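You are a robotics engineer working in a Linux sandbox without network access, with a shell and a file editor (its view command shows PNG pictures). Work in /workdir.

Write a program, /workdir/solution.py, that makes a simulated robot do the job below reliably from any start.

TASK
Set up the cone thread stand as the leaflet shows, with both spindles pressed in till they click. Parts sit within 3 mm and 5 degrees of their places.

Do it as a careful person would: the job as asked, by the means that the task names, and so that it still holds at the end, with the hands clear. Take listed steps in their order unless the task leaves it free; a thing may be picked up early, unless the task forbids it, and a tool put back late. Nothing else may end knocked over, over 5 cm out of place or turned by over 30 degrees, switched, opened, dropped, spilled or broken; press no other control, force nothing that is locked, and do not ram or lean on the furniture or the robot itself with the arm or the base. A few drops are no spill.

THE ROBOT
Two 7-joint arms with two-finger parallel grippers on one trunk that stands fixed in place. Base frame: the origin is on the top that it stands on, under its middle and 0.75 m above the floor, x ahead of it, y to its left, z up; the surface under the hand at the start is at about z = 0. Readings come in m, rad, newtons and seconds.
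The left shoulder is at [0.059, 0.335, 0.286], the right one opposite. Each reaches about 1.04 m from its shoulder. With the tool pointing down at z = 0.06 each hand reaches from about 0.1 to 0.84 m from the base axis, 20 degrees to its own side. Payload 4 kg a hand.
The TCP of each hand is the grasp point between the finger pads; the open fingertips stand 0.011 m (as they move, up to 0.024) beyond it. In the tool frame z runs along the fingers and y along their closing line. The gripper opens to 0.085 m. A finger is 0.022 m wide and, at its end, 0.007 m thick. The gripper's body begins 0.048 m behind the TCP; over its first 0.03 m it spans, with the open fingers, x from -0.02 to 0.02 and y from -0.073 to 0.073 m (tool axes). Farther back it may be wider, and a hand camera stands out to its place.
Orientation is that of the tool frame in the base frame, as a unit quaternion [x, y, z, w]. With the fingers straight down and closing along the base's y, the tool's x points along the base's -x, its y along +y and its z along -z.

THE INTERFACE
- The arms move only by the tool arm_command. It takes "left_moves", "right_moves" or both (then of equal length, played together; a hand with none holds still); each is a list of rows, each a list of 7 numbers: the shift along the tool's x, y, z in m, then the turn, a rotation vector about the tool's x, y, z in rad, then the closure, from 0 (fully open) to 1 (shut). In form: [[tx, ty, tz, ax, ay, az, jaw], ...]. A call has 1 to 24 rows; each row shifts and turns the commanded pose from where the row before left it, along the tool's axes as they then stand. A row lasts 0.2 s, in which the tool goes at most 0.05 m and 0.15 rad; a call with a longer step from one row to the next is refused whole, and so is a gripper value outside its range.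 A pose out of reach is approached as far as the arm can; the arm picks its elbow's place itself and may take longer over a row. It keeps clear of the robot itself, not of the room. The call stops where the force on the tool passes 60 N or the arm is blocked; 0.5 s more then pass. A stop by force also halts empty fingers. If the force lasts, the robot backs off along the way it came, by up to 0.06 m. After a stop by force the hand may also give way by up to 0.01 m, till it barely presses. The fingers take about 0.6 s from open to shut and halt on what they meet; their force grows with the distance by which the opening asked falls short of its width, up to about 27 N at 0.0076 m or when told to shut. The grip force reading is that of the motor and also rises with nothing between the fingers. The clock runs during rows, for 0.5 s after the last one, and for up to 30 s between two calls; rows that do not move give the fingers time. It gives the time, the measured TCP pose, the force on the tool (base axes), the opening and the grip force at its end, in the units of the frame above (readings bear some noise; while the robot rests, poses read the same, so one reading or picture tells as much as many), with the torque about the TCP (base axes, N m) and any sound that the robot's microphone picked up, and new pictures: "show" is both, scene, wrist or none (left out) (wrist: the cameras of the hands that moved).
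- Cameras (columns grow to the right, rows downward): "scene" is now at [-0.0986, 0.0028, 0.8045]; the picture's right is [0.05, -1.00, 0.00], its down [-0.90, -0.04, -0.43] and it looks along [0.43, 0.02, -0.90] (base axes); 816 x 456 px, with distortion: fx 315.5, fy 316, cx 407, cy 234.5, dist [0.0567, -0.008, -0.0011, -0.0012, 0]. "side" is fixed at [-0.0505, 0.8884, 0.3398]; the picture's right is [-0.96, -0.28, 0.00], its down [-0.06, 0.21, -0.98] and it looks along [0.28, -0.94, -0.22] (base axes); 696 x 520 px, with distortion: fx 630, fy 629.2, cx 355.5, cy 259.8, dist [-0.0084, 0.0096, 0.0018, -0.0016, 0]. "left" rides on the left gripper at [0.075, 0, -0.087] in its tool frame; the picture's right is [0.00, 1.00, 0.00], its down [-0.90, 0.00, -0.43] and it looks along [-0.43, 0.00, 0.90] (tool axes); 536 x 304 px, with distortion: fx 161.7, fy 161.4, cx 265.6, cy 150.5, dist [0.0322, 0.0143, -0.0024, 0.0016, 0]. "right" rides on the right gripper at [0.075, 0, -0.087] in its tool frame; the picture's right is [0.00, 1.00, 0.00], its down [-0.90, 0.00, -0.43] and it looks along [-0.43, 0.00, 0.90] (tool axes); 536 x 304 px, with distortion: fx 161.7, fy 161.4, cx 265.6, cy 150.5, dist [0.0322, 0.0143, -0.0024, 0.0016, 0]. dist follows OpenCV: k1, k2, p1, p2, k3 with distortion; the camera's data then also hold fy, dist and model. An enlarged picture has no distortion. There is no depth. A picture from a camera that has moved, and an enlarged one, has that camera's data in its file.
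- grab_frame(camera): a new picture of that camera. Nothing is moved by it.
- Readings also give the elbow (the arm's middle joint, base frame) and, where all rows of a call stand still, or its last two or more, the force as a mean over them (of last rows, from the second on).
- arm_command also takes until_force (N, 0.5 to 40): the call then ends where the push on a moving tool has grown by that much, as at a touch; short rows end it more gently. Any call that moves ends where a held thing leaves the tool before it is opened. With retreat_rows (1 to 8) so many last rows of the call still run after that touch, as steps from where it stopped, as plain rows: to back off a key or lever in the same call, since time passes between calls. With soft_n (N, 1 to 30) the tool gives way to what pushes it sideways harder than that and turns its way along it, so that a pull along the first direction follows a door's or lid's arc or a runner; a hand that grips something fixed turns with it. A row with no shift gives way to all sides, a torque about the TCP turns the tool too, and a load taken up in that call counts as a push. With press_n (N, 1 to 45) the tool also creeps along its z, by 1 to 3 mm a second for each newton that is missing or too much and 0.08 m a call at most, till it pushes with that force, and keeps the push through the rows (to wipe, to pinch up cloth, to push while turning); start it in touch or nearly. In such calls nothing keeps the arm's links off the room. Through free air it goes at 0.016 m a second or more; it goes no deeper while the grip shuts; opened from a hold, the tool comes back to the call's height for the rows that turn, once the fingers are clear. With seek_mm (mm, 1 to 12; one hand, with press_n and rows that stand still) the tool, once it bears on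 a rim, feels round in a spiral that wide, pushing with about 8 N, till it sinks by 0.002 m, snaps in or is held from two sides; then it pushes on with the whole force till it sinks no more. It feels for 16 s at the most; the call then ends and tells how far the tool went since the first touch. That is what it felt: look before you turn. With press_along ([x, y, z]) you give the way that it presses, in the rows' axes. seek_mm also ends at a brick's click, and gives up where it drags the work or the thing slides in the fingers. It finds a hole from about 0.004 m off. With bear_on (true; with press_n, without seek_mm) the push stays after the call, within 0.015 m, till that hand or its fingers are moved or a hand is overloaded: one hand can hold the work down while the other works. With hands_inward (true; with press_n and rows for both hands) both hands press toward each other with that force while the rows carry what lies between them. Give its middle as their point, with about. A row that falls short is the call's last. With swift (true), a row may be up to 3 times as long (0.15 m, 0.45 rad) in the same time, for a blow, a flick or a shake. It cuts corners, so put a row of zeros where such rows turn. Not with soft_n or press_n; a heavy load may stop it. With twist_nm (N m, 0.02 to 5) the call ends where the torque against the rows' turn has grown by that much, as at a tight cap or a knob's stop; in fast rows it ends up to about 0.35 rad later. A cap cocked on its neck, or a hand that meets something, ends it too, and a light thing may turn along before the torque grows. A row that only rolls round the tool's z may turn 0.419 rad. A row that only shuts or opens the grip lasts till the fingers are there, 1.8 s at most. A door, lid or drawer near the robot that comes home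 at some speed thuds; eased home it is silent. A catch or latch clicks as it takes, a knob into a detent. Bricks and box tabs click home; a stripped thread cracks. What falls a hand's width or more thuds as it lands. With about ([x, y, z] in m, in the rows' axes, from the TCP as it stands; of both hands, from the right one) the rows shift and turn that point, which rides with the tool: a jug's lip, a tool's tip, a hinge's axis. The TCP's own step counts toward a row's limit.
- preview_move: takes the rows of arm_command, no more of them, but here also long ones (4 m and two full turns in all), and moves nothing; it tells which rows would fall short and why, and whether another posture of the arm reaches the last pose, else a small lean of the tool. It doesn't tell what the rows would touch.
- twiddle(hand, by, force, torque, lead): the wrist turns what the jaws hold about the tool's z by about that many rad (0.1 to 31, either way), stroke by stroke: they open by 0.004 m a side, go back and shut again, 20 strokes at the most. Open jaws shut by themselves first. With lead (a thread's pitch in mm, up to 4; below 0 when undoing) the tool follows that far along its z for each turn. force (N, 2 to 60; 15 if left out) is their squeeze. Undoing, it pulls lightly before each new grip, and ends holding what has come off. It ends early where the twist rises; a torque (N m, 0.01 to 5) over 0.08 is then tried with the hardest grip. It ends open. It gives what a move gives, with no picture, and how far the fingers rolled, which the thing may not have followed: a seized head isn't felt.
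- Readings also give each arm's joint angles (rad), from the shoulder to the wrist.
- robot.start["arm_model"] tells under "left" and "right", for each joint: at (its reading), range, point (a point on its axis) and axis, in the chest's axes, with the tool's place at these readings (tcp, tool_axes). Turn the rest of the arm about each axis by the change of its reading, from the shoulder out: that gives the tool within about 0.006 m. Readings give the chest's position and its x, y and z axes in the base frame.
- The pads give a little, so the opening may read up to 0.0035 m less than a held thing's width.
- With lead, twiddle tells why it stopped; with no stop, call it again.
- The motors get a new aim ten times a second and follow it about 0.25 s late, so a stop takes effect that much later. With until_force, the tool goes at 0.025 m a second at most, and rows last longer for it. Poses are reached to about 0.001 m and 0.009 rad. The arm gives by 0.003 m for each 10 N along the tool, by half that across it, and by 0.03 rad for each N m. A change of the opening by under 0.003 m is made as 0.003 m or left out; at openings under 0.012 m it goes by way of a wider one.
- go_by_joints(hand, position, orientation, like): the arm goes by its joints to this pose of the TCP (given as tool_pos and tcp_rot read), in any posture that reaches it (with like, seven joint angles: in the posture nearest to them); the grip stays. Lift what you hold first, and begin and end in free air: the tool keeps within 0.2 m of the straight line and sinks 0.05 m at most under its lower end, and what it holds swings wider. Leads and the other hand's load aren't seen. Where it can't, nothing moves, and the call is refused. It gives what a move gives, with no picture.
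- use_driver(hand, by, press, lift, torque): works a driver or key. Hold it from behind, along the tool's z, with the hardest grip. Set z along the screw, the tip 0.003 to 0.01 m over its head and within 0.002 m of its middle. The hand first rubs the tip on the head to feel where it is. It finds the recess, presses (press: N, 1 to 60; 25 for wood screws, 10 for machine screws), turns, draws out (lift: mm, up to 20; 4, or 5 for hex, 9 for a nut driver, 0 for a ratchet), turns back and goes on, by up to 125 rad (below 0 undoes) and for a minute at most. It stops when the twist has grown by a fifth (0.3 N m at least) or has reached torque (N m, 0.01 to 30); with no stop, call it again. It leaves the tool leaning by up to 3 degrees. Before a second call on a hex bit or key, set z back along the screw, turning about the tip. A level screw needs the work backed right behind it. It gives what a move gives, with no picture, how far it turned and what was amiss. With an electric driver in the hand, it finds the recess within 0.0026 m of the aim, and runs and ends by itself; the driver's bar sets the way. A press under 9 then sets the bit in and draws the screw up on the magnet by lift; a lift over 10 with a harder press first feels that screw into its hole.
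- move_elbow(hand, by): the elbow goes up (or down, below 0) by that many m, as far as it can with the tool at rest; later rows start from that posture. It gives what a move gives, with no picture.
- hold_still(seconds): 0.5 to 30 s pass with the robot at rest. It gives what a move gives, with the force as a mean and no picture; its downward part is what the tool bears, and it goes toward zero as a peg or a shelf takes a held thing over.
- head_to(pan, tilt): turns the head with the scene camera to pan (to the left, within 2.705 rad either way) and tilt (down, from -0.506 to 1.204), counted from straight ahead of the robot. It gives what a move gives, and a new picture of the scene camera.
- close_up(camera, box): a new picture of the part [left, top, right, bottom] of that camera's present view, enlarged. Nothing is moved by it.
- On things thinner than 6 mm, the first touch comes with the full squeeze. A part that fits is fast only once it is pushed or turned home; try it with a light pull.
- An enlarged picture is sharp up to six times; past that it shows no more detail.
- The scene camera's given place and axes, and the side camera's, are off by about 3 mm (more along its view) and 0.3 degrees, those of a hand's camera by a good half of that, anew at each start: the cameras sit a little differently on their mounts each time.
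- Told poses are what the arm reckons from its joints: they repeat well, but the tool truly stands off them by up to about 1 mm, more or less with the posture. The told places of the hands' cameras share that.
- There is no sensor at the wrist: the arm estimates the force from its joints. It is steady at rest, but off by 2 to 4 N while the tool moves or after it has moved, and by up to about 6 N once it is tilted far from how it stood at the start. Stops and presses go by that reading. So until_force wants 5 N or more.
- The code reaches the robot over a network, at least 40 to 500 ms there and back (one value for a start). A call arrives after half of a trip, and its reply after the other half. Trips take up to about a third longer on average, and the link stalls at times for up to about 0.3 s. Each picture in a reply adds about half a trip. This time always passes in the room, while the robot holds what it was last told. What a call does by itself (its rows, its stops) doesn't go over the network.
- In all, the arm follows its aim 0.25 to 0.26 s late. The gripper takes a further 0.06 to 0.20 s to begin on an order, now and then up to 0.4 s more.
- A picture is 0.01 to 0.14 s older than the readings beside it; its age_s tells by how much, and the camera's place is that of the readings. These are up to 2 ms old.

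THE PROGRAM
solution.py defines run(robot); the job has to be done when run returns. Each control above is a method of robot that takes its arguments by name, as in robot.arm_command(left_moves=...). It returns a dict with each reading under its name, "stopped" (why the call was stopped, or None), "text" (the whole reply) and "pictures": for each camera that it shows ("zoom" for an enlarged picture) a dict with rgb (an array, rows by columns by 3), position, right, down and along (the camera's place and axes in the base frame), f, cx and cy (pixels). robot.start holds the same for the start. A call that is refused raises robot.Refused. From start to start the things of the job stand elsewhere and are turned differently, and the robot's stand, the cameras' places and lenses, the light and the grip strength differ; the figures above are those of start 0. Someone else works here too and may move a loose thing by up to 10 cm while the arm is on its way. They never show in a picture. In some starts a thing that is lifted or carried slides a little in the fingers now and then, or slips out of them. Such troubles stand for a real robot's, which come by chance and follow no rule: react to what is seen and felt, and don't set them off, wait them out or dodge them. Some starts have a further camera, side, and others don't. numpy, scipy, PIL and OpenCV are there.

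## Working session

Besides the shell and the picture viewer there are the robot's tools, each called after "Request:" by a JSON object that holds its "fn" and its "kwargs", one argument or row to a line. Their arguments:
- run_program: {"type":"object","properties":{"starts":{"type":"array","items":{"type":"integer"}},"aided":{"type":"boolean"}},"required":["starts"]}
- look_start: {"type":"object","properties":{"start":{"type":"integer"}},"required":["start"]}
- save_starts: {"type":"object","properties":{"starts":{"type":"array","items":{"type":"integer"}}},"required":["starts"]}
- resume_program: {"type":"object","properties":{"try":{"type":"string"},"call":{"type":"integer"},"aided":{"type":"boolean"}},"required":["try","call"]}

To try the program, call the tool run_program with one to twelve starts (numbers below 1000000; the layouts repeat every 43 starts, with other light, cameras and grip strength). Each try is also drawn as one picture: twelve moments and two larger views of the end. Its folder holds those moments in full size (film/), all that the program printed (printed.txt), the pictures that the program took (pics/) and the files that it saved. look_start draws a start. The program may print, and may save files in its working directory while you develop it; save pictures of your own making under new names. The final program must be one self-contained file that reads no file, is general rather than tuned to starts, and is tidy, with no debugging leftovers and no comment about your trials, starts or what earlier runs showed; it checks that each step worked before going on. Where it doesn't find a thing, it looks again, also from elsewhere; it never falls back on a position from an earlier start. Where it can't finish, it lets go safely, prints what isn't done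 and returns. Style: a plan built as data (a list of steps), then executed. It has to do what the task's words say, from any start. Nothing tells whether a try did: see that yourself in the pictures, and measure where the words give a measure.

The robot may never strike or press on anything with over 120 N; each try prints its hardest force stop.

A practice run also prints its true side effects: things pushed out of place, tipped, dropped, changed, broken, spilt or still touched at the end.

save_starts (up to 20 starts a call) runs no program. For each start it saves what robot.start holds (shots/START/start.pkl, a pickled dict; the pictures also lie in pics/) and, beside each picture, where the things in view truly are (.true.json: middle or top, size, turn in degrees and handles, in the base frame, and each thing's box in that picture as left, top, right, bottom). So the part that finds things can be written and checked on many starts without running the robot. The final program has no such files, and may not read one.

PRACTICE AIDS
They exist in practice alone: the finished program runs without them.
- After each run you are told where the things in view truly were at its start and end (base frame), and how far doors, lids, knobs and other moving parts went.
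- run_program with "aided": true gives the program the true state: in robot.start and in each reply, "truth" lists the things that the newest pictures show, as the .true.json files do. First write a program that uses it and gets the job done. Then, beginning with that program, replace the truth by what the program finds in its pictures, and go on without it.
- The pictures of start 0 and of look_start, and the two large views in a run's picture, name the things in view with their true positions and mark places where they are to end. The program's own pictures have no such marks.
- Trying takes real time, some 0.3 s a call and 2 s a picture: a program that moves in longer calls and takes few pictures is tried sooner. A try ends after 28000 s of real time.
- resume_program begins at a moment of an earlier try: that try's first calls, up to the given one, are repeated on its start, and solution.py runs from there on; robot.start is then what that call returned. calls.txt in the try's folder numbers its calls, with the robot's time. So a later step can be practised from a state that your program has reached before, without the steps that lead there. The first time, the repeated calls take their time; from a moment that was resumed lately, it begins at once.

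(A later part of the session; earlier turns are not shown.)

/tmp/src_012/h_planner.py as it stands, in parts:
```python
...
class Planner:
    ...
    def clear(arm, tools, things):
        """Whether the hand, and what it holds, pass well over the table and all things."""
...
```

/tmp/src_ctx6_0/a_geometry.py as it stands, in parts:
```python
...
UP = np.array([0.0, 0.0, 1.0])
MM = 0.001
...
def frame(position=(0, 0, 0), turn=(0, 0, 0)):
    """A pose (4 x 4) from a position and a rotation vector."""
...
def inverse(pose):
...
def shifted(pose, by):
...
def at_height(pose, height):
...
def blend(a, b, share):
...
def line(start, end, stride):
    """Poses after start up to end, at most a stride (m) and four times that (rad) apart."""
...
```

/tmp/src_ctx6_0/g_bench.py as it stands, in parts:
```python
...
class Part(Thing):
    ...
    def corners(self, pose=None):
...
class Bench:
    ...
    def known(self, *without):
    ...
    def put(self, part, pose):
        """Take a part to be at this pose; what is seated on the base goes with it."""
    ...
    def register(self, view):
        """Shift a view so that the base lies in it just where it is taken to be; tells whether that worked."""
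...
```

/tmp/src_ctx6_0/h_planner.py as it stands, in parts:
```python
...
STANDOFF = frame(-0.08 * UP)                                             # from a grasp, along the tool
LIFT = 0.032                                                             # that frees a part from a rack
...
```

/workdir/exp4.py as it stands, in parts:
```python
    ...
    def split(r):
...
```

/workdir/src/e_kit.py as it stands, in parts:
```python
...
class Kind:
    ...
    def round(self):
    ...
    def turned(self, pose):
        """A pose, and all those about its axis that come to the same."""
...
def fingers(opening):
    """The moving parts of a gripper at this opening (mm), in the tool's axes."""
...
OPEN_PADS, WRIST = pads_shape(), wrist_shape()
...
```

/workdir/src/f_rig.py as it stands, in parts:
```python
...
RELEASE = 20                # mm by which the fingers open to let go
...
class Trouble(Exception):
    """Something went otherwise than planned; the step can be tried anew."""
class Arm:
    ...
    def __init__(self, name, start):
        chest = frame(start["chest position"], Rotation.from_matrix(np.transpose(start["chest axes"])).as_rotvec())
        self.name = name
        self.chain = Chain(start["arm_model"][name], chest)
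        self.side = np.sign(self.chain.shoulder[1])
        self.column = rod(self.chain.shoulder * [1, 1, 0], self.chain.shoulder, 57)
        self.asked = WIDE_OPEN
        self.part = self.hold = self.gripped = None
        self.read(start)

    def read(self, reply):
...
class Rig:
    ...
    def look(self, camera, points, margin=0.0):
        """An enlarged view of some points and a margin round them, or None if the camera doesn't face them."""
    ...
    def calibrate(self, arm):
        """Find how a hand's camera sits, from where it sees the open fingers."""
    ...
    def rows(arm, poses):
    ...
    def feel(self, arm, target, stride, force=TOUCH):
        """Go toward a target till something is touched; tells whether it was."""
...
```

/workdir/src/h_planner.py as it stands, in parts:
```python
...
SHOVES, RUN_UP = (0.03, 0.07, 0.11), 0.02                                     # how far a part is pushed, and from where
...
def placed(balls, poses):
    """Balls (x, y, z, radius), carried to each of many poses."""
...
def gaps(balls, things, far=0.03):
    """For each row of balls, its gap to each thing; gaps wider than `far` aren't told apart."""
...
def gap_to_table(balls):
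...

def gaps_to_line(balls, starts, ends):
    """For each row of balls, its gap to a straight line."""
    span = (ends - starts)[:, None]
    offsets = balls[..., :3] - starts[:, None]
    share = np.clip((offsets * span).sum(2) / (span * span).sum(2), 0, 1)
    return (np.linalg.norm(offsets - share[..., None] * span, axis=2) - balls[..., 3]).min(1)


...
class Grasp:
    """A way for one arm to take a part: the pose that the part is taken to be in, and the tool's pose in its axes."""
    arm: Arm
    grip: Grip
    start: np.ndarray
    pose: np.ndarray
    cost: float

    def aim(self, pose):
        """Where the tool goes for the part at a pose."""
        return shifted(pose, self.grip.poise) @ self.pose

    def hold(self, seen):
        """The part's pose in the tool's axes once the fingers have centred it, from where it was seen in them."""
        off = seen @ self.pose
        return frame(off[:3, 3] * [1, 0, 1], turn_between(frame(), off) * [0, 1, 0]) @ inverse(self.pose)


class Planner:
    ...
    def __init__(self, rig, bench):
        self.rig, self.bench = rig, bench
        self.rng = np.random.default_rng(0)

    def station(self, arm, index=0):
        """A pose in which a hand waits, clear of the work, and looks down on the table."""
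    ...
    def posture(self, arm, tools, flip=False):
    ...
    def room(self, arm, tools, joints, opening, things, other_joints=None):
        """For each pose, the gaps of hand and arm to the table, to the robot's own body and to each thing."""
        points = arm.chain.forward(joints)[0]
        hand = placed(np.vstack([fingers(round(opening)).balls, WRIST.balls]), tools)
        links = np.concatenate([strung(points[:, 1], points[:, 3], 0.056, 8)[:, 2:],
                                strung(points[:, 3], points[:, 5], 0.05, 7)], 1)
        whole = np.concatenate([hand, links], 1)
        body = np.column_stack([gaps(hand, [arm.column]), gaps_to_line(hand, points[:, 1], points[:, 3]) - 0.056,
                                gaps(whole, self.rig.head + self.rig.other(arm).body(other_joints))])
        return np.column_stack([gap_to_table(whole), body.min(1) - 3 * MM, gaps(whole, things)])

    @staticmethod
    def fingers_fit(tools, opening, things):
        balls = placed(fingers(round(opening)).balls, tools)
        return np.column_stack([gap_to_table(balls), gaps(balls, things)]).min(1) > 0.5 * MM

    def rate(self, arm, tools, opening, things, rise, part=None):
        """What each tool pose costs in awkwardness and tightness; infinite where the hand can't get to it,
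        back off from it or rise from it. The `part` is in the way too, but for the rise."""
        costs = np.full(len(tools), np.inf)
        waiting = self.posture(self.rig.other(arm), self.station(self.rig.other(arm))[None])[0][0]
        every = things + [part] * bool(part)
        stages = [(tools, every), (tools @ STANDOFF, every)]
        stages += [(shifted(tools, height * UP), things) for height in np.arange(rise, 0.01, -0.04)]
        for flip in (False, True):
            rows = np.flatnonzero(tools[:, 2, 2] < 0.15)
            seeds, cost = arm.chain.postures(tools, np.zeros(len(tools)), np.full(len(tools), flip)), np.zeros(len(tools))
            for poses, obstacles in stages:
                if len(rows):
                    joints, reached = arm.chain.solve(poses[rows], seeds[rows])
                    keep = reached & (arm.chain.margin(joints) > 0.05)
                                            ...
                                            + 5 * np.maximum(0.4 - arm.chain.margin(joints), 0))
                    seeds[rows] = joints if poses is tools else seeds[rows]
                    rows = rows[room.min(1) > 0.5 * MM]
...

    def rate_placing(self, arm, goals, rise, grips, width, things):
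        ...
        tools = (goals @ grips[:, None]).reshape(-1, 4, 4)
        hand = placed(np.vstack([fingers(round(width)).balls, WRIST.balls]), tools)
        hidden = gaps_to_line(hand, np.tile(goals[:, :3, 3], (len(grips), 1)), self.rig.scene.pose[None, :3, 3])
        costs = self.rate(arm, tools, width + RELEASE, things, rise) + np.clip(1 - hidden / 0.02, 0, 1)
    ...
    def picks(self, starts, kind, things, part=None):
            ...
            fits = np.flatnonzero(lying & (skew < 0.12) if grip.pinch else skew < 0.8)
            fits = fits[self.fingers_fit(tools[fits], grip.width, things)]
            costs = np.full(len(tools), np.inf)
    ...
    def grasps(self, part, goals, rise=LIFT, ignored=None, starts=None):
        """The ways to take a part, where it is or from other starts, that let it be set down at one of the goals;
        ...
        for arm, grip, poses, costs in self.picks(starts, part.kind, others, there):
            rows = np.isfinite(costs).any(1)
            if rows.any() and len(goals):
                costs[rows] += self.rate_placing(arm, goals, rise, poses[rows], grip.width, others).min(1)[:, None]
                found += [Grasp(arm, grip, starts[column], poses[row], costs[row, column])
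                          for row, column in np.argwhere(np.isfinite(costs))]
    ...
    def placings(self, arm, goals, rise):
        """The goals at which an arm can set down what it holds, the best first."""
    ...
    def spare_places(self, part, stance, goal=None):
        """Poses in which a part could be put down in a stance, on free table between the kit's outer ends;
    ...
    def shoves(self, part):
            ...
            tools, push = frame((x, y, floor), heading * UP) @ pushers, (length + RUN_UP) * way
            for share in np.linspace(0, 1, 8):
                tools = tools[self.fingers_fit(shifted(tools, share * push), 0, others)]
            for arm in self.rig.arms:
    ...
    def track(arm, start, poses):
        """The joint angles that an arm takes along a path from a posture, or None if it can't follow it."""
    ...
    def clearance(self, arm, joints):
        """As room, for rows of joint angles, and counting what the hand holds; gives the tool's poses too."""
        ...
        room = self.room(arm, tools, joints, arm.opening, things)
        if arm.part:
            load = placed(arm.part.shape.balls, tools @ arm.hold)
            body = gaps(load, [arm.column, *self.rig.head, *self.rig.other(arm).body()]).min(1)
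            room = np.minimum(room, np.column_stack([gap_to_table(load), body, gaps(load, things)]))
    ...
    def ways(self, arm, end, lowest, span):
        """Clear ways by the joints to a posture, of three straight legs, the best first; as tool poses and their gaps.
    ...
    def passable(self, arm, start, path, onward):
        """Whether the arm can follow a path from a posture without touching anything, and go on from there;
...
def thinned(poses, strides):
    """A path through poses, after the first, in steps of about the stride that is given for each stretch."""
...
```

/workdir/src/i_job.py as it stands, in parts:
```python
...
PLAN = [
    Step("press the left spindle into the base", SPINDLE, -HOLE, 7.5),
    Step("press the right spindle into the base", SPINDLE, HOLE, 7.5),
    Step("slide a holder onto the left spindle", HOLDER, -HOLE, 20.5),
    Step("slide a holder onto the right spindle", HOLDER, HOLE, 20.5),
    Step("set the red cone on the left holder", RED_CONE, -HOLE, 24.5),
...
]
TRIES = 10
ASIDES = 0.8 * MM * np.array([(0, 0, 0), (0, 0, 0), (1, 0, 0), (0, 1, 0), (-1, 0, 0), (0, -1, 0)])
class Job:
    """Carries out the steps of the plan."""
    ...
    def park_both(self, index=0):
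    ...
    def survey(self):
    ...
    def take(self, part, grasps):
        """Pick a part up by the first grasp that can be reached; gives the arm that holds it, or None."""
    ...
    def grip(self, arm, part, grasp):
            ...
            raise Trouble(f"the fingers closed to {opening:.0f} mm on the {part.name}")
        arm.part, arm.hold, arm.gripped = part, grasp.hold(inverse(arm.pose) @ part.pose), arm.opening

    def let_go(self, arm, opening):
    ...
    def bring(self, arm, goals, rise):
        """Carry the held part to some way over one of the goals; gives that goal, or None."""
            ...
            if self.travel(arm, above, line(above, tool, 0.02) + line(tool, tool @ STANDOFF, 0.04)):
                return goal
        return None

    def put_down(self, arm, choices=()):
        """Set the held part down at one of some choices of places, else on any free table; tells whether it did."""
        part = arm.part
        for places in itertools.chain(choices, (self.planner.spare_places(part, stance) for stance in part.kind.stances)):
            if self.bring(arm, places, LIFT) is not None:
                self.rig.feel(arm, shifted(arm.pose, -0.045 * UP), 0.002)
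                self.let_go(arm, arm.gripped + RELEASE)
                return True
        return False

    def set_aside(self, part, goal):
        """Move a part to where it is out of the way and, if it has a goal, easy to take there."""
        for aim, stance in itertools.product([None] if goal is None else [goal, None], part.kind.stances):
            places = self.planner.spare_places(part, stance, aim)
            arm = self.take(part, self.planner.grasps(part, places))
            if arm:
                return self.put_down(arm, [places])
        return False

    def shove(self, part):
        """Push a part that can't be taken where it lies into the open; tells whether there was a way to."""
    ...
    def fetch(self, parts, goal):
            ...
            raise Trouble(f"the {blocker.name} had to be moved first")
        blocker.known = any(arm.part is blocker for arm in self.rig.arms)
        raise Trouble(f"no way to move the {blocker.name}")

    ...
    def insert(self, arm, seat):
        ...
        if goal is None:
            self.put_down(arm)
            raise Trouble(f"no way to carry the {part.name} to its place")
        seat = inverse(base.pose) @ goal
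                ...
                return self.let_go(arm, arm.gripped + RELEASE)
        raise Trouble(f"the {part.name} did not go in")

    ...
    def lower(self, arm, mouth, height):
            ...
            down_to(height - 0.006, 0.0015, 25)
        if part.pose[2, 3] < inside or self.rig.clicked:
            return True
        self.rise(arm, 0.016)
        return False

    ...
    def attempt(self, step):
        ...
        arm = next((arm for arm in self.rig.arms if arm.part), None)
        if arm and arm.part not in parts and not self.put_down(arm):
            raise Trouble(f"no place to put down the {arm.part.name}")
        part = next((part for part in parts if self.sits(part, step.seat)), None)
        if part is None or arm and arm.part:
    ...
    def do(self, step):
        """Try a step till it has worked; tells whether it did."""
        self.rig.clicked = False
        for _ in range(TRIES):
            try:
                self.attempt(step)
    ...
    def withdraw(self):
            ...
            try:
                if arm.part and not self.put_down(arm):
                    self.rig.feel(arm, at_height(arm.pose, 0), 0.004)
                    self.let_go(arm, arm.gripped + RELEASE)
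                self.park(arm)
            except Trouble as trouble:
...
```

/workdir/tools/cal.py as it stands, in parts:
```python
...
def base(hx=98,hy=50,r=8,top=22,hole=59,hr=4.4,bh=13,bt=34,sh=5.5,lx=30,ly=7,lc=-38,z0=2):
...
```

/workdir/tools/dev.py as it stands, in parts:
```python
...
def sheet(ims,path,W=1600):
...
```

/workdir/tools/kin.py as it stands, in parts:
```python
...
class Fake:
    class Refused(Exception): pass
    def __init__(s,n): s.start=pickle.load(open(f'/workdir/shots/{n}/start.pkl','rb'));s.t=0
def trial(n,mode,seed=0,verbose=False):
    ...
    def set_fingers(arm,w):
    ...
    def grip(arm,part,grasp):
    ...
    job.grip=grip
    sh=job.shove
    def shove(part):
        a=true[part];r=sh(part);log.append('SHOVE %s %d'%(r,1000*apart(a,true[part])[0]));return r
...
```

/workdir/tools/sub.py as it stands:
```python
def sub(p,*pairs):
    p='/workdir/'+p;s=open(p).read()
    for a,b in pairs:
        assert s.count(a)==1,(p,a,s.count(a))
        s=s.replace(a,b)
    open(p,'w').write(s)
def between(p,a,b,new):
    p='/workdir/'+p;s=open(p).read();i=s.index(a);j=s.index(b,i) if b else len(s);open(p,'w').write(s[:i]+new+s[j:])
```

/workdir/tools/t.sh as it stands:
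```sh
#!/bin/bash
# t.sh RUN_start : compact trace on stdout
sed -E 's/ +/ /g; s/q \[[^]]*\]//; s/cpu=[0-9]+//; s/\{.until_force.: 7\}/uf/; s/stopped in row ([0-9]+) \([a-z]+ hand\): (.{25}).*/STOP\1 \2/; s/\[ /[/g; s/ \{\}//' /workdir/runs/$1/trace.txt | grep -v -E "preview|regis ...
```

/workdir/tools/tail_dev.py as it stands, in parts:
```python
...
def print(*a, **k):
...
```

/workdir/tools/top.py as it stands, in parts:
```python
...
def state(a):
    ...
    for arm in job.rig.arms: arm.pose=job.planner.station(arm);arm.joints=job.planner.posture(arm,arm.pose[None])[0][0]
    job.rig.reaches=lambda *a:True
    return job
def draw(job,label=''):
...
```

```bash
cd /workdir && export OMP_NUM_THREADS=1; time timeout 575 python3 tools/kin.py drop:mast $(for s in 1 2 3; do for n in $(seq 0 42); do echo $n/$s; done; done) 2>&1 | cut -c1-330
```

```text
30/1 drop:mast cpu 5 rows 238 gap 0.6 mast board@close_in.skim.feel.go | >mast [ 0.22 -0.37] lean 89; slipped; SHOVE False 0; no way to move the mast; no way to carry the mast to its place*8; FAIL
3/1 drop:mast cpu 99 rows 940 gap -4.9 mast@find_near.park_both.park.travel | >mast [ 0.32 -0.18] lean 73; slipped; SHOVE True 32; the mast had to be moved first; SHOVE True 40; the mast had to be moved first; SHOVE True 41; the mast had to be moved first; SHOVE True 35; the mast had to be moved first; SHOVE True 34; the mast ha
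27/2 drop:mast cpu 38 rows 219 gap 5.3 mast@take.close_in.feel.go | >mast [ 0.34 -0.28] lean 73; slipped; no way to carry the mast to its place*9; FAIL
8/3 drop:mast cpu 48 rows 950 gap 0.1 mast@shove.shove.feel.go | >mast [ 0.25 -0.01] lean 73; slipped; SHOVE True 39; the mast had to be moved first; SHOVE True 33; the mast had to be moved first; SHOVE True 24; the mast had to be moved first; SHOVE True 39; the mast had to be moved first; SHOVE True 31; the mast had to be moved
32/3 drop:mast cpu 9 rows 392 gap 0.6 mast@shove.shove.feel.go | >mast [ 0.22 -0.21] lean 73; slipped; SHOVE True 23; the mast had to be moved first; SHOVE True 40; the mast had to be moved first
ok 125 of 129
real	4m43.449s
user	9m17.048s
sys	0m4.127s
```

```bash
cd /workdir && export OMP_NUM_THREADS=1; python3 - <<'EOF'
exec(open('/workdir/tools/sub.py').read())
sub('tools/kin.py',("""    sh=job.shove
""","""    pd=job.put_down
    def put_down(arm,*a):
        S=dict(n=n,true=[true[p] for p in bench.parts],seat=[p.seat for p in bench.parts],held=[(x.pose,x.joints,x.opening,bench.parts.index(x.part) if x.part else None,x.hold) for x in rig.arms])
        r=pd(arm,*a)
        if not r and 'pd' not in st: st['pd']=1;pickle.dump(S,open('/tmp/kin_%d_%d.pkl'%(n,seed+100),'wb'))
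        return r
    job.put_down=put_down
    sh=job.shove
"""))
sub('tools/top.py',("    job.rig.reaches=","""    if seed>=100:
        for arm,(pose,q,w,i,hold) in zip(job.rig.arms,S['held']): arm.pose,arm.joints,arm.opening,arm.gripped,arm.part,arm.hold=pose,q,w,w,None if i is None else b.parts[i],hold
    job.rig.reaches="""))
EOF
python3 tools/kin.py drop:mast 30/1 27/2 -v | cut -c1-400; cat > /tmp/c2.py <<'EOF'
__name__='x'
exec(open('/workdir/tools/top.py').read())
ims=[]
for a in sys.argv[1:]:
    job=state(a);ims.append(draw(job,a));P=job.planner
    arm=[x for x in job.rig.arms if x.part][0];part=arm.part;seat=PLAN[-1].seat
    print(a,arm.name,arm.pose[:3,3],arm.pose[:3,2],arm.joints)
    names=['table','body']+[o.name for o in job.bench.known(part)]
    room=P.clearance(arm,arm.joints[None])[1][0];print('  room',[(names[k],round(1000*room[k])) for k in np.flatnonzero(room<.02)])
    for goals,rise in ((part.kind.turned(job.bench.base.pose@seat),part.kind.rise(seat)),(P.spare_places(part,part.kind.stances[0]),LIFT)):
        G=P.placings(arm,goals,rise);print('  placings',len(G),'of',len(goals))
        for goal in G[:3]:
            tool=goal@inverse(arm.hold);above=shifted(tool,rise*UP);onward=line(above,tool,.02)+line(tool,tool@STANDOFF,.04)
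            for flip in (False,True):
                j,ok=P.posture(arm,above[None],flip)
                if ok[0] and P.passable(arm,j[0],[above],onward):
                    W=list(itertools.islice(P.ways(arm,j[0],.1,.5),6));print('     end',j[0],'ways',len(W))
                    for tools,room in W[:3]:
                        path=thinned([arm.pose,*tools[1:-1],above],np.clip(room[1:],.012,.03));J=P.track(arm,arm.joints,path)
                        print('        track',None if J is None else (J[-1],P.track(arm,arm.joints,[*path,*onward]) is not None,P.clearance(arm,J)[1].min()))
                else: print('     end',j[0],ok,'not passable')
sheet(ims,'/tmp/o.png',1610)
EOF
python3 /tmp/c2.py 30/101 27/102
```

```text
30/1 drop:mast cpu 5 rows 238 gap 0.6 mast board@close_in.skim.feel.go | [r mast tilt 15 cost 1.0]; >mast [ 0.22 -0.37] lean 89; slipped; [l mast tilt 89 cost 14.4]; SHOVE False 0; no way to move the mast; no way to carry the mast to its place*8; FAIL
27/2 drop:mast cpu 36 rows 219 gap 5.3 mast@take.close_in.feel.go | [r mast tilt 15 cost 0.7]; >mast [ 0.34 -0.28] lean 73; slipped; [l mast tilt 59 cost 9.4]; no way to carry the mast to its place*9; FAIL
ok 0 of 2
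30/101 left [ 0.201 -0.36   0.065] [ 0.  0. -1.] [ 1.384  1.215  0.073  0.538 -0.069  1.389 -0.718]
  room [('body', 6)]
  placings 0 of 2
  placings 0 of 44
27/102 left [ 0.321 -0.283  0.091] [ 0.225 -0.006 -0.974] [ 1.14   1.016 -0.316  0.978  0.534  1.155  1.652]
  room []
  placings 1 of 2
     end [ 1.618  0.785  0.002  1.494  1.15   1.246 -2.212] ways 6
        track (array([ 2.011,  0.871,  0.702,  1.513,  0.682,  0.923, -1.932]), True, np.float64(-0.03131691606754297))
        track (array([ 2.074,  0.914,  0.835,  1.515,  0.553,  0.872, -1.838]), True, np.float64(-0.04942444447687756))
        track (array([ 2.143,  0.98 ,  0.996,  1.519,  0.367,  0.821, -1.699]), True, np.float64(-0.06887720902087208))
     end [ 1.619  0.785  0.002  1.496 -1.991 -1.246  0.928] ways 0
  placings 0 of 20
```

```bash
cd /workdir && tools/t.sh 018_start4 | cut -c1-190 | awk '/done: set the blue/{f=1} f' | grep -v " spot .* q0\.[0-4]" | sed -n '14,75p'
```

```text
#318 t=412  right 1 [0.3507, -0.2395, 0.2235] F [1.6, 3.1, 1.4] w 0.01  
#319 t=414  right 3 [0.3503, -0.2396, 0.2551] F [1.0, 2.5, -2.4] w 0.01  
#321 t=417  right 11 [0.2636, -0.0559, 0.3294] F [1.0, 0.4, 1.4] w 0.0305  ['heard: thud']
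stand the mast in its socket, eyes over the cones: INJECTED drop of mast
#323 t=423  right 23 [0.3488, -0.3711, 0.3694] F [1.4, 3.5, 0.5] w 0.0305  
#324 t=425  right 1 [0.3489, -0.3706, 0.3692] F [1.5, 3.6, 0.4] w 0.0853  
 fit272 spot MAST ['s147', 'r148'] q0.69/0.69 [0.67 0.7 ] [0.68 0.83] at [257.1 -121.5 28.6] moved [-10.2 -2. 26.4] lean 85.9
#333 grab_frame ['taken']
 spot mast True [0.373 -0.179 0.038] 86 [([0.371, -0.171, 0.02], 84)]
#334 t=442  right 1 [0.3489, -0.3706, 0.3692] F [1.5, 3.9, 0.4] w 0.04  
#336 t=449  right 24 [0.6979, -0.2968, 0.4093] F [0.0, 5.2, 0.3] w 0.04  
#337 t=454  right 21 [0.4186, -0.2251, 0.117] F [0.2, 3.3, 0.3] w 0.04  
 fit273 follow MAST ['r149', 's150'] q0.73/0.73 [0.72 0.73] [0.82 0.69] at [257.8 -118.1 23.8] moved [0.6 3.4 -4.8] lean 84.2
#340 t=455  right 1 [0.4142, -0.2218, 0.1202] F [1.5, 1.4, 1.3] w 0.04  
#341 t=458  right 9 uf [0.4039, -0.2054, 0.0828] F [1.4, 2.4, -0.5] w 0.04  
 fit274 follow MAST ['r151'] q0.74/0.74 [0.74] [0.62] at [258.7 -117.1 20.9] moved [0.9 1. -3. ] lean 83.4
#343 t=459  right 1 [0.4041, -0.2059, 0.0829] F [1.0, 0.8, 1.4] w 0.04  
#344 t=462  right 9 uf [0.3924, -0.1905, 0.0474] F [-0.2, 1.5, 0.5] w 0.04  
 fit275 follow MAST ['r152'] q0.80/0.80 [0.8] [0.44] at [260.5 -116.3 12.7] moved [1.8 0.9 -8.2] lean 80.8
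#346 t=463  right 1 uf [0.394, -0.1898, 0.0478] F [-0.8, 2.3, -0.3] w 0.04  
 grasp right mast tilt 59 cost 11.1
#347 t=465  right 1 [0.3936, -0.1898, 0.0479] F [-1.1, 2.4, 1.4] w 0.0105  
#348 t=466  right 3 [0.3941, -0.1892, 0.08] F [0.1, 3.3, -1.5] w 0.0105  
#350 t=472  right 24 [0.2913, -0.0967, 0.2285] F [-0.2, 0.8, -0.7] w 0.01  
#351 t=474  right 8 [0.2618, -0.0312, 0.2229] F [-0.6, 0.0, 1.7] w 0.01  
 fit276 follow BASE ['r153', 's154'] q0.79/0.78 [0.99 0.78] [0.04 0.85] at [254.2 -26.1 -1.1] moved [0.2 -0.4 0. ] lean 0.1
#354 t=477  right 4 uf [0.2627, -0.0321, 0.204] F [-0.1, -0.2, -0.1] w 0.01  
 fit280 gauge MAST ['s156', 'l157'] q0.34/0.34 [0.24 0.57] [0.66 0.26] at [254.8 -21.5 47.3] moved [1.3 5.3 -1. ] lean 1.8
 fit281 gauge MAST ['s156', 'l157'] q0.59/0.59 [0.56 0.64] [0.67 0.28] at [253.7 -23.3 42.7] moved [0.1 3.5 -5.5] lean 1.7
 align mast [0.48 -2.78 -5.74] 7.33 [0.56 0.64] [0.96 0.45 0.4 ]
#358 t=481  right 8 uf [0.2637, -0.0402, 0.1984] F [-0.4, 0.1, 0.9] w 0.01  
#359 t=482  right 1 uf [0.2628, -0.0398, 0.1982] F [0.0, 0.9, 0.6] w 0.01  
#360 t=483  right 1 uf [0.2627, -0.041, 0.1978] F [0.5, 1.4, 0.1] w 0.01  
#361 t=484  right 1 uf [0.2615, -0.0406, 0.1975] F [-0.1, 1.2, -0.9] w 0.01  
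#362 t=485  right 1 uf [0.2616, -0.0406, 0.1975] F [-0.2, 1.0, -1.0] w 0.01  
 fit285 gauge MAST ['s159', 'l160'] q0.54/0.54 [0.54 0.55] [0.67 0.29] at [254.1 -25.3 35.8] moved [0.3 0.7 -0.8] lean 0.6
 fit286 gauge MAST ['s159', 'l160'] q0.57/0.57 [0.5 0.74] [0.74 0.27] at [243.9 -24.4 45.6] moved [-9.9 1.6 9. ] lean 0.4
 align mast [0.1 -0.8 1.2] 1.18 [0.54 0.55] [0.81 0.4 0.38]
#366 t=487  right 2 uf [0.2627, -0.0411, 0.1996] F [0.3, 0.5, -0.1] w 0.01  
#367 t=488  right 1 uf [0.2629, -0.0408, 0.1985] F [0.7, 0.2, -0.7] w 0.01  
#368 t=489  right 1 uf [0.2632, -0.0394, 0.1983] F [0.7, -0.2, 0.0] w 0.01  
#369 t=490  right 1 uf [0.2627, -0.0407, 0.1994] F [0.4, 0.4, -1.0] w 0.01  
#370 t=491  right 1 uf [0.2628, -0.0406, 0.1991] F [0.3, 0.3, -1.1] w 0.01  
#371 t=494  right 8 uf [0.2625, -0.0402, 0.1876] F [-0.1, 2.0, -1.3] w 0.01  
 down False [-0.3 0.3 -11.5] 19.0 False
#372 t=495  right 3 {'until_force': 10} [0.2622, -0.0398, 0.1794] F [0.4, 0.8, 1.3] w 0.01  STOP3 the force on the tool cha
 down True [-0.9 0.9 -19.7] 10.8 False
#373 t=497  right 12 uf [0.2632, -0.0401, 0.1793] F [-0.9, 1.7, 1.9] w 0.01  STOP3 the force on the tool cha
 down True [-0.5 0.9 -19.7] 10.8 False
#374 t=498  right 1 [0.2631, -0.0401, 0.1793] F [-0.9, 1.7, 1.3] w 0.0305  
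#375 t=500  right 5 [0.3139, -0.0863, 0.2208] F [-1.1, 1.0, 0.8] w 0.0305  
 fit290 gauge MAST ['r161', 's162', 'l163'] q0.18/0.18 [0.23 0.17 0.15] [0.56 0.8 0.51] at [254.5 -26. 10.6] moved [0.3 0.1 3.7] lean 0.8
 fit291 gauge MAST ['r161', 's162', 'l163'] q0.22/0.22 [0.25 0.23 0.15] [0.61 0.86 0.39] at [245.2 -28.4 4.3] moved [-9. -2.3 -2.6] lean 1.5
 seated [-0.26 -0.24 3.67] 0.8 [0.23 0.17 0.15]
stand the mast in its socket, eyes over the cones: the mast is not home
#380 t=507  right 24 [0.7471, -0.2505, 0.398] F [0.6, 5.8, 0.6] w 0.0305  
#381 t=513  right 24 [0.435, -0.4427, 0.4066] F [0.4, 1.8, 0.3] w 0.0305  
#382 t=515  right 6 [0.3492, -0.3714, 0.3713] F [0.9, 3.2, -1.1] w 0.0305  
#383 t=516  right 1 [0.3501, -0.3715, 0.3716] F [0.6, 2.1, 1.0] w 0.0853  
 fit302 spot MAST ['s170', 'l171'] q0.79/0.79 [0.82 0.77] [1. 0.84] at [266.3 27.2 25.2] moved [-1.1 -1.3 3.8] lean 95.1
#392 grab_frame ['taken']
 spot mast True [0.176 0.12 0.014] 95 [([0.189, 0.107, 0.017], 95)]
```

```bash
cd /workdir && python3 - <<'EOF'
exec(open('/workdir/tools/sub.py').read())
between('src/i_job.py',"    def put_down(","    def shove(",'''    def put_down(self, arm, choices=()):
        """Set the held part down at one of some choices of places, else on any free table, else where it is."""
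        part = arm.part
        spares = (self.planner.spare_places(part, stance) for stance in part.kind.stances)
        if all(self.bring(arm, places, LIFT) is None for places in itertools.chain(choices, spares)):
            self.planner.dead_ends.append((arm, arm.grip))
        self.rig.feel(arm, shifted(arm.pose, -(part.corners()[:, 2].min() + 0.012) * UP), 0.002)
        self.let_go(arm, arm.gripped + RELEASE)

    def set_aside(self, part, goal):
        """Move a part to where it is out of the way and, if it has a goal, easy to take there."""
        for aim, stance in itertools.product([None] if goal is None else [goal, None], part.kind.stances):
            places = self.planner.spare_places(part, stance, aim)
            arm = self.take(part, self.planner.grasps(part, places))
            if arm:
                self.put_down(arm, [places])
                return True
        return False

''')
sub('src/i_job.py',
("arm.part, arm.hold, arm.gripped = part, grasp.hold(inverse(arm.pose) @ part.pose), arm.opening",
 "arm.part, arm.grip, arm.gripped = part, grasp.grip, arm.opening\n        arm.hold = grasp.hold(inverse(arm.pose) @ part.pose)"),
("        blocker.known = any(arm.part is blocker for arm in self.rig.arms)\n","        blocker.known = False\n        self.planner.dead_ends.clear()\n"),
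("""        raise Trouble(f"the {part.name} did not go in")""","""        self.put_down(arm)
        raise Trouble(f"the {part.name} did not go in")"""),
("if part.pose[2, 3] < inside or self.rig.clicked:","if part.pose[2, 3] < (inside if part.kind.round else height + 0.008) or self.rig.clicked:"),
("        self.rise(arm, 0.016)\n","        self.rise(arm, mouth + 0.004 - part.pose[2, 3])\n"),
("""        if arm and arm.part not in parts and not self.put_down(arm):
            raise Trouble(f"no place to put down the {arm.part.name}")
""","""        if arm and arm.part not in parts:
            self.put_down(arm)
"""),
("""                if arm.part and not self.put_down(arm):
                    self.rig.feel(arm, at_height(arm.pose, 0), 0.004)
                    self.let_go(arm, arm.gripped + RELEASE)
""","""                if arm.part:
                    self.put_down(arm)
"""),
("        self.rig.clicked = False\n        for _","        self.rig.clicked = False\n        self.planner.dead_ends.clear()\n        for _"),
("TRIES = 10","TRIES = 12"))
sub('src/f_rig.py',("self.part = self.hold = self.gripped = None","self.part = self.grip = self.hold = self.gripped = None"))
sub('src/h_planner.py',("        self.rng = np.random.default_rng(0)\n","        self.rng = np.random.default_rng(0)\n        self.dead_ends = []     # arms and grips with which a part, once lifted, could be taken nowhere\n"),
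("            if rows.any() and len(goals):\n","            if rows.any() and len(goals) and (arm, grip) not in self.dead_ends:\n"))
sub('tools/kin.py',("        r=pd(arm,*a)\n        if not r and","        k=len(job.planner.dead_ends);r=pd(arm,*a)\n        if len(job.planner.dead_ends)>k: log.append('DEAD')\n        if len(job.planner.dead_ends)>k and"))
EOF
export OMP_NUM_THREADS=1; python3 tools/kin.py drop:mast 30/1 27/2 -v | cut -c1-500; time timeout 500 python3 tools/kin.py roll:holder 2>&1 | cut -c1-330
```

```text
30/1 drop:mast cpu 15 rows 445 gap -1.0 mast board@shove.shove.feel.go | [r mast tilt 15 cost 1.0]; >mast [ 0.22 -0.37] lean 89; slipped; [l mast tilt 89 cost 14.4]; DEAD; the mast had to be moved first; SHOVE True 45; the mast had to be moved first; [l mast tilt 55 cost 12.4]
27/2 drop:mast cpu 71 rows 991 gap 0.0 mast@shove.shove.feel.go | [r mast tilt 15 cost 0.7]; >mast [ 0.34 -0.28] lean 73; slipped; [l mast tilt 59 cost 9.4]; DEAD; no way to carry the mast to its place; SHOVE True 38; the mast had to be moved first; SHOVE True 39; the mast had to be moved first; SHOVE True 35; the mast had to be moved first; SHOVE True 39; the mast had to be moved first; SHOVE True 73; the mast had to be moved first; SHOVE True 39; the mast had to be moved first; S
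ok 1 of 2
0/0 roll:holder cpu 15 rows 399 gap -0.5 spindle board@shove.shove.feel.go | >holder [0.15 0.37] lean 103; slipped; SHOVE True 109; the holder had to be moved first*2
5/0 roll:holder cpu 18 rows 803 gap 11.7 holder@put_down.let_go.back_off.go | >holder [ 0.24 -0.02] lean 102; slipped; no way to carry the holder to its place*11; FAIL*2
7/0 roll:holder cpu 15 rows 566 gap 0.5 holder@shove.shove.feel.go | >holder [0.19 0.09] lean 103; slipped; SHOVE True 71; the holder had to be moved first; the blue cone had to be moved first
6/0 roll:holder cpu 27 rows 680 gap 0.3 holder@shove.shove.feel.go | >holder [ 0.45 -0.01] lean 102; slipped; SHOVE True 99; the holder had to be moved first; no way to carry the holder to its place*2
9/0 roll:holder cpu 13 rows 459 gap -0.2 self@fetch.shove.shove.go | >holder [ 0.19 -0.04] lean 103; slipped; SHOVE True 68; the holder had to be moved first*2
18/0 roll:holder cpu 14 rows 459 gap -22.2 self@shove.shove.feel.go | >holder [0.07 0.01] lean 103; slipped; SHOVE True 63; the holder had to be moved first*2
19/0 roll:holder cpu 14 rows 489 gap -2.8 base@shove.shove.feel.go | >holder [0.33 0.11] lean 103; slipped; SHOVE True 109; the holder had to be moved first
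20/0 roll:holder cpu 35 rows 456 gap 0.2 holder@shove.shove.feel.go | >holder [0.18 0.33] lean 102; slipped; SHOVE False 0; no way to move the holder; SHOVE False 0; no way to move the holder; SHOVE False 0; no way to move the holder; SHOVE False 0; no way to move the holder; SHOVE False 0; no way to move the holder; SHOVE False
27/0 roll:holder cpu 19 rows 469 gap -2.6 spindle@shove.shove.feel.go | >holder [ 0.24 -0.23] lean 103; slipped; SHOVE True 113; the holder had to be moved first
29/0 roll:holder cpu 13 rows 563 gap 0.6 holder@shove.shove.feel.go | >holder [ 0.47 -0.  ] lean 103; slipped; SHOVE True 106; the holder had to be moved first; no way to carry the holder to its place
30/0 roll:holder cpu 10 rows 400 gap 0.3 holder@shove.shove.feel.go | >holder [ 0.29 -0.09] lean 103; slipped; SHOVE True 104; the holder had to be moved first; SWING
31/0 roll:holder cpu 15 rows 500 gap 0.3 holder@shove.shove.feel.go | >holder [0.3  0.17] lean 103; slipped; SHOVE True 26; the holder had to be moved first; SHOVE True 117; the holder had to be moved first
34/0 roll:holder cpu 13 rows 322 gap -2.6 spindle board@shove.shove.feel.go | >holder [0.27 0.35] lean 102; slipped; SHOVE True 112; the holder had to be moved first
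35/0 roll:holder cpu 25 rows 498 gap 0.7 holder@shove.shove.feel.go | >holder [0.36 0.08] lean 103; slipped; SHOVE True 106; the holder had to be moved first; no way to carry the holder to its place
36/0 roll:holder cpu 28 rows 506 gap 0.5 holder@shove.shove.feel.go | >holder [0.18 0.13] lean 103; slipped; SHOVE True 113; the holder had to be moved first*2
39/0 roll:holder cpu 13 rows 463 gap 0.0 holder@shove.shove.feel.go | >holder [0.13 0.05] lean 103; slipped; SHOVE True 21; the holder had to be moved first; SHOVE True 86; the holder had to be moved first
42/0 roll:holder cpu 19 rows 362 gap 0.0 holder@shove.shove.feel.go | >holder [0.22 0.08] lean 103; slipped; SHOVE True 69; the holder had to be moved first; SWING
ok 42 of 43
real	5m52.403s
user	11m20.290s
sys	0m0.859s
```

```bash
cd /workdir && for r in runs/019_* runs/020_*; do tools/t.sh ${r#runs/} | awk -v r=${r#runs/} '/left the t/{p=$0} /slipped/{s=$0; f=1; next} f&&/follow/{split(p,a," "); print r, substr(s,index(s,":")+6,10), "from", a[5],a[6],a[7], "->", $3, substr($0,index($0," at ")); f=0}' | cut -c1-170; done; python3 - <<'EOF'
exec(open('/workdir/tools/sub.py').read())
sub('src/h_planner.py',("""    @staticmethod
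    def fingers_fit(tools, opening, things):
        balls = placed(fingers(round(opening)).balls, tools)
        return np.column_stack([gap_to_table(balls), gaps(balls, things)]).min(1) > 0.5 * MM

""",""),
("""def gaps_to_line(""","""def hand_at(tools, opening):
    return placed(np.vstack([fingers(round(opening)).balls, WRIST.balls]), tools)


def hand_fits(tools, opening, things):
    hand = hand_at(tools, opening)
    return np.column_stack([gap_to_table(hand), gaps(hand, things, far=MM)]).min(1) > 0.5 * MM


def gaps_to_line("""),
("        hand = placed(np.vstack([fingers(round(opening)).balls, WRIST.balls]), tools)\n        links","        hand = hand_at(tools, opening)\n        links"),
("""        hand = placed(np.vstack([fingers(round(width)).balls, WRIST.balls]), tools)
        hidden = gaps_to_line(hand, np.tile""","""        hidden = gaps_to_line(hand_at(tools, width), np.tile"""),
("self.fingers_fit(tools[fits]","hand_fits(tools[fits]"),
("""            for share in np.linspace(0, 1, 8):
                tools = tools[self.fingers_fit(shifted(tools, share * push), 0, others)]""","""            for run in np.arange(0, length + RUN_UP, 0.01):
                tools = tools[hand_fits(shifted(tools, run * way), 0, things)]"""))
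EOF
sed -i "s/if len(job.planner.dead_ends)>k and 'pd' not in st/if 'pd' not in st and sys._getframe(1).f_code.co_name=='insert'/" tools/kin.py; export OMP_NUM_THREADS=1;  python3 tools/kin.py roll:holder 5 6 29 35 -v | cut -c1-400; sed -i 's/seat=PLAN\[-1\].seat/seat=[s for s in PLAN if s.kind is part.kind][sum(p.kind is part.kind and p.seat is not None for p in job.bench.parts)].seat/; s/,(P.spare_places(part,part.kind.stances\[0\]),LIFT)):/,):/' /tmp/c2.py; python3 /tmp/c2.py 5/100 6/100 29/100 35/100
```

```text
019_start49 spindle sl from [0.2949, -0.0872, 0.1783] -> SPINDLE  at [307.6 138.6 7.6] moved [-1.1 -1.8 -0.1] lean 0.2
019_start49 holder sli from [0.2002, -0.0017, 0.1039] -> HOLDER  at [154.4 7.5 4.3] moved [-0.4 -0.2 1.2] lean 14.2
019_start49 holder sli from [0.3566, -0.0071, 0.1169] -> HOLDER  at [335.9 -74.6 21.1] moved [0.4 -0.7 2.1] lean 102.0
019_start52 spindle sl from [0.3449, 0.2843, 0.1267] -> SPINDLE  at [342.1 284.5 9.1] moved [0.5 0.1 0.5] lean 1.9
019_start55 spindle sl from [0.3498, -0.0091, 0.1902] -> SPINDLE  at [360.3 134.3 8.4] moved [0.2 -0.1 -0.1] lean 0.1
020_start54 spindle sl from [0.2571, -0.2249, 0.1983] -> SPINDLE  at [308.1 84.6 7. ] moved [-0.7 -0.1 0.8] lean 0.5
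020_start64 holder sli from [0.1702, 0.2145, 0.0718] -> HOLDER  at [173.4 211.4 8.1] moved [-0.3 -1.4 -0.8] lean 0.3
020_start64 red cone s from [0.1533, -0.1695, 0.1705] -> RED_CONE  at [124. -239.6 24.7] moved [-3.7 0.5 -3.4] lean 93.9
020_start68 holder sli from [0.3482, 0.1175, 0.1379] -> HOLDER  at [200.1 144.6 0.4] moved [-0.1 1.3 -0.5] lean 0.2
020_start71 spindle sl from [0.3757, 0.3042, 0.1281] -> SPINDLE  at [372.4 302. 8.9] moved [-0.2 0.1 1. ] lean 1.7
020_start72 red cone s from [0.3871, -0.4989, 0.1638] -> RED_CONE  at [382.5 -475.6 27.7] moved [0.5 -2.3 -2.4] lean 96.3
020_start72 red cone s from [0.3971, -0.5287, 0.1217] -> RED_CONE  at [385.9 -477.5 27.6] moved [-0.1 -2.1 -2. ] lean 96.3
5/0 roll:holder cpu 18 rows 803 gap 11.7 holder@put_down.let_go.back_off.go | [l holder tilt 29 cost 2.1]; >holder [ 0.24 -0.02] lean 102; slipped; [l holder tilt 45 cost 5.1]; no way to carry the holder to its place; [l holder tilt 15 cost 3.6]; no way to carry the holder to its place; [l holder tilt 15 cost 3.6]; no way to carry the holder to its place; [l holder tilt 15 cost 3.6]; no way to car
6/0 roll:holder cpu 27 rows 670 gap 0.2 holder@shove.shove.feel.go | [r holder tilt 29 cost 2.8]; >holder [ 0.45 -0.01] lean 102; slipped; [r holder tilt 15 cost 3.2]; SHOVE True 102; the holder had to be moved first; [r holder tilt 75 cost 8.0]; no way to carry the holder to its place; [r holder tilt 75 cost 7.6]; no way to carry the holder to its place; [l holder tilt 59 cost 6.1]
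29/0 roll:holder cpu 13 rows 563 gap 0.6 holder@shove.shove.feel.go | [l holder tilt 29 cost 2.6]; >holder [ 0.47 -0.  ] lean 103; slipped; [l holder tilt 29 cost 2.7]; SHOVE True 106; the holder had to be moved first; [l holder tilt 75 cost 12.5]; no way to carry the holder to its place; [l holder tilt 59 cost 7.3]
35/0 roll:holder cpu 22 rows 498 gap 0.7 holder@shove.shove.feel.go | [l holder tilt 15 cost 2.9]; >holder [0.36 0.08] lean 103; slipped; SHOVE True 106; the holder had to be moved first; [l holder tilt 29 cost 2.9]; [l holder tilt 59 cost 5.6]; no way to carry the holder to its place; [r holder tilt 29 cost 2.1]
ok 3 of 4
5/100 left [0.237 0.202 0.072] [-0.385  0.302 -0.872] [ 0.429  0.643 -0.287  2.103  0.187  0.942 -0.544]
  room []
  placings 2 of 24
     end [ 0.915  0.97   0.001  1.082 -0.197  1.852 -0.247] [ True] not passable
     end [ 0.916  0.97   0.001  1.081  2.944 -1.853  2.894] [ True] not passable
     end [ 0.824  0.922  0.002  1.189 -0.312  1.757 -0.379] [ True] not passable
     end [ 0.824  0.922  0.001  1.188  2.829 -1.758  2.761] [ True] not passable
6/100 right [0.538 0.058 0.062] [-0.424  0.201 -0.883] [ 0.51   1.203  0.07   0.696 -0.448  1.562 -0.84 ]
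  room [('leaflet', 17)]
  placings 1 of 24
     end [ 2.331  0.911 -0.004  2.383  0.863  1.21   3.02 ] ways 0
     end [ 2.332  0.912 -0.005  2.385 -2.28  -1.209 -0.124] ways 0
29/100 left [0.446 0.113 0.062] [-0.059 -0.466 -0.883] [ 0.32   0.682  0.207  1.983 -1.005  0.757 -0.758]
  room []
  placings 1 of 24
     end [ 0.285  0.916  0.007  2.045 -1.203  1.376  2.969] [ True] not passable
     end [ 0.286  0.915  0.007  2.044  1.939 -1.376 -0.175] ways 0
35/100 left [0.263 0.078 0.08 ] [-0.623 -0.278 -0.731] [ 0.367  0.767 -0.038  1.924 -0.568  1.087 -0.387]
  room []
  placings 1 of 24
     end [ 1.613  0.817  0.002  1.741  0.915  1.363 -2.612] ways 6
        track (array([ 1.961,  0.875,  0.554,  1.756,  0.615,  1.113, -2.337]), True, np.float64(-0.02948934397027837))
        track (array([ 1.967,  0.877,  0.564,  1.757,  0.609,  1.11 , -2.331]), True, np.float64(-0.031242938144473247))
        track (array([ 1.873,  0.844,  0.409,  1.753,  0.707,  1.174, -2.424]), True, np.float64(-0.0012853546860117611))
     end [ 1.614  0.817  0.002  1.744 -2.227 -1.362  0.527] ways 1
        track (array([ 2.344,  1.538,  1.658,  1.772, -0.589,  1.12 , -1.179]), True, np.float64(-0.06890567082399847))
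```

```bash
cd /workdir && export OMP_NUM_THREADS=1; cat > /tmp/c3.py <<'EOF'
__name__='x'
exec(open('/workdir/tools/top.py').read())
for a in sys.argv[1:]:
    job=state(a);P=job.planner
    arm=[x for x in job.rig.arms if x.part][0];part=arm.part;seat=[s for s in PLAN if s.kind is part.kind][sum(p.kind is part.kind and p.seat is not None for p in job.bench.parts)].seat
    names=['table','body']+[o.name for o in job.bench.known(part)];rise=part.kind.rise(seat)
    for goal in P.placings(arm,part.kind.turned(job.bench.base.pose@seat),rise):
        tool=goal@inverse(arm.hold);above=shifted(tool,rise*UP);onward=line(above,tool,.02)+line(tool,tool@STANDOFF,.04)
        j,ok=P.posture(arm,above[None]);J=P.track(arm,j[0],[above,*onward]);print(a,J is not None)
        if J is not None:
            room=P.room(arm,np.array([above,*onward]),J,arm.opening,job.bench.known(part));print([(names[r.argmin()],round(r.min()*1000)) for r in room])
    sheet([draw(job,a)],'/tmp/o.png',810)
EOF
python3 /tmp/c3.py 29/100 5/100
```

```text
29/100 False
5/100 True
[('mast', 16), ('mast', 21), ('spindle', 18), ('spindle', 13), ('holder', 11), ('holder', 3), ('holder', -3), ('spindle', 21), ('mast', 25)]
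5/100 True
[('body', 27), ('body', 27), ('spindle', 18), ('spindle', 13), ('spindle', 13), ('holder', 3), ('holder', -6), ('spindle', 21), ('body', 27)]
```

```bash
cd /workdir && python3 - <<'EOF'
exec(open('/workdir/tools/sub.py').read())
sub('src/h_planner.py',
("stages = [(tools, every), (tools @ STANDOFF, every)]","stages = [(tools @ blend(frame(), STANDOFF, share), every) for share in (0, 1, 0.5)]"),
("""            for poses, obstacles in stages:""","""            for stage, (poses, obstacles) in enumerate(stages):"""),
("seeds[rows] = joints if poses is tools else seeds[rows]","seeds[rows] = seeds[rows] if stage else joints"),
('''    """A way for one arm to take a part: the pose that the part is taken to be in, and the tool's pose in its axes."""
    arm: Arm
    grip: Grip
    start: np.ndarray
    pose: np.ndarray
    cost: float
''','''    """A way for one arm to take a part, and the pose that the part is then taken to be in."""
    arm: Arm
    grip: Grip
    tilt: float
    start: np.ndarray
    cost: float

    @property
    def pose(self):
        return self.grip.pose(self.tilt)
'''),
("""            rows = np.isfinite(costs).any(1)
            if rows.any() and len(goals) and (arm, grip) not in self.dead_ends:
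""","""            costs[[grip.tilts.index(end.tilt) for end in self.dead_ends if (end.arm, end.grip) == (arm, grip)]] = np.inf
            rows = np.isfinite(costs).any(1)
            if rows.any() and len(goals):
"""),
("Grasp(arm, grip, starts[column], poses[row], costs[row, column])","Grasp(arm, grip, grip.tilts[row], starts[column], costs[row, column])"),
("# arms and grips with which a part, once lifted, could be taken nowhere","# grasps with which a part, once lifted, could not be brought where it should go"))
sub('src/f_rig.py',("self.part = self.grip = self.hold","self.part = self.grasp = self.hold"))
sub('src/i_job.py',("arm.part, arm.grip, arm.gripped = part, grasp.grip, arm.opening","arm.part, arm.grasp, arm.gripped = part, grasp, arm.opening"),
("""                return goal
        return None
""","""                return goal
        self.planner.dead_ends.append(arm.grasp)
        return None
"""),
("""        if all(self.bring(arm, places, LIFT) is None for places in itertools.chain(choices, spares)):
            self.planner.dead_ends.append((arm, arm.grip))
""","""        for places in itertools.chain(choices, spares):
            if self.bring(arm, places, LIFT) is not None:
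                break
"""))
EOF
sed -i "s/        if len(job.planner.dead_ends)>k: log.append('DEAD')/        pass/" tools/kin.py
export OMP_NUM_THREADS=1; time timeout 570 python3 tools/kin.py plain | cut -c1-300
```

```text
8/0 plain cpu 17 rows 759 gap 2.8 self@take.close_in.feel.go | the red cone had to be moved first
16/0 plain cpu 22 rows 876 gap 7.0 base@attempt.insert.lower.go | the blue cone had to be moved first; no way to carry the red cone to its place
27/0 plain cpu 16 rows 750 gap 6.7 mast@fetch.set_aside.take.travel | the blue cone had to be moved first
30/0 plain cpu 14 rows 735 gap 7.0 base@attempt.insert.lower.go | the blue cone had to be moved first
32/0 plain cpu 21 rows 873 gap 7.0 base@attempt.insert.lower.go | the red cone had to be moved first; the blue cone had to be moved first
35/0 plain cpu 18 rows 671 gap 7.0 base@attempt.insert.lower.go | the red cone had to be moved first
42/0 plain cpu 18 rows 756 gap 7.0 base@attempt.insert.lower.go | the red cone had to be moved first
ok 43 of 43
real	4m50.276s
user	9m18.013s
sys	0m1.953s
```

Request:
{"fn": "save_starts", "kwargs": {
  "starts": [64,66]
}}

```text
shots/64: start.pkl, pics/000_scene.true.json, pics/000_right.true.json, pics/000_left.true.json, pics/000_side.true.json
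shots/66: start.pkl, pics/000_scene.true.json, pics/000_right.true.json, pics/000_left.true.json, pics/000_side.true.json
```

```bash
cd /workdir && cat > tools/mkresume.py <<'EOF'
# mkresume.py RUN_start done_steps lost_name -> /tmp/exp.py (tail for resume_program)
import sys,pickle,numpy as np
run,done,lost=sys.argv[1],int(sys.argv[2]),sys.argv[3];n=int(run.split('start')[1])
S=pickle.load(open(f'/workdir/shots/{n}/start.pkl','rb'));V=pickle.load(open(f'/workdir/runs/{run}/survey.pkl','rb'))
keep={k:S[k] for k in ('arm_model','chest position','chest axes')}
open('/tmp/exp.py','w').write(f'''
KEEP={keep!r}
SURVEY={[p.tolist() for _,_,p in V]!r}
class Proxy:
    def __init__(s,r): s.r=r
    def __getattr__(s,k): return getattr(s.r,k)
def _resumed(self):
    b=self.bench
    for p,pose in zip(b.parts,SURVEY): b.put(p,np.array(pose))
    for step in WHOLE[:{done}]: next(p for p in b.parts if p.kind is step.kind and p.seat is None).seat=step.seat
    b.put(b.base,b.base.pose)
    next(p for p in b.parts if p.name=={lost!r} and p.seat is None).known=False
    for arm in self.rig.arms: arm.asked=arm.opening
    self.park_both()
    for arm in self.rig.arms: self.rig.set_fingers(arm,85); self.rig.calibrate(arm)
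    b.register(self.rig.look(self.rig.scene,b.base.corners(),0.02))
WHOLE=list(PLAN);PLAN[:]=PLAN[{done}:];Job.survey=_resumed
_run3=run
def run(robot):
    p=Proxy(robot);p.start={{**KEEP,**robot.start,'pictures':{{c:robot.grab_frame(camera=c)['pictures'][c] for c in ('scene','left','right')}}}}
    _run3(p)
''')
EOF
sed -n '262,266p' runs/020_start66/calls.txt | cut -c1-150; sed -n '223,226p' runs/020_start64/calls.txt | cut -c1-150;  tools/t.sh 020_start64 | grep -B2 "red cone slipped" | cut -c1-100
```

```text
262 380.0 s preview_move
263 383.4 s arm_command
264 384.8 s arm_command
265 385.2 s preview_move
266 388.0 s arm_command
223 374.9 s arm_command
224 376.5 s arm_command
225 377.1 s preview_move
226 383.0 s arm_command
#223 t=375  left 13 [0.1533, -0.1695, 0.1705] F [2.3, -2.4, 0.6] w 0.0319  STOP6 the held thing left
#224 t=376  left 1 [0.1535, -0.1695, 0.1704] F [2.4, -2.5, 0.6] w 0.068  
set the red cone on the left holder: the red cone slipped out of the fingers
```

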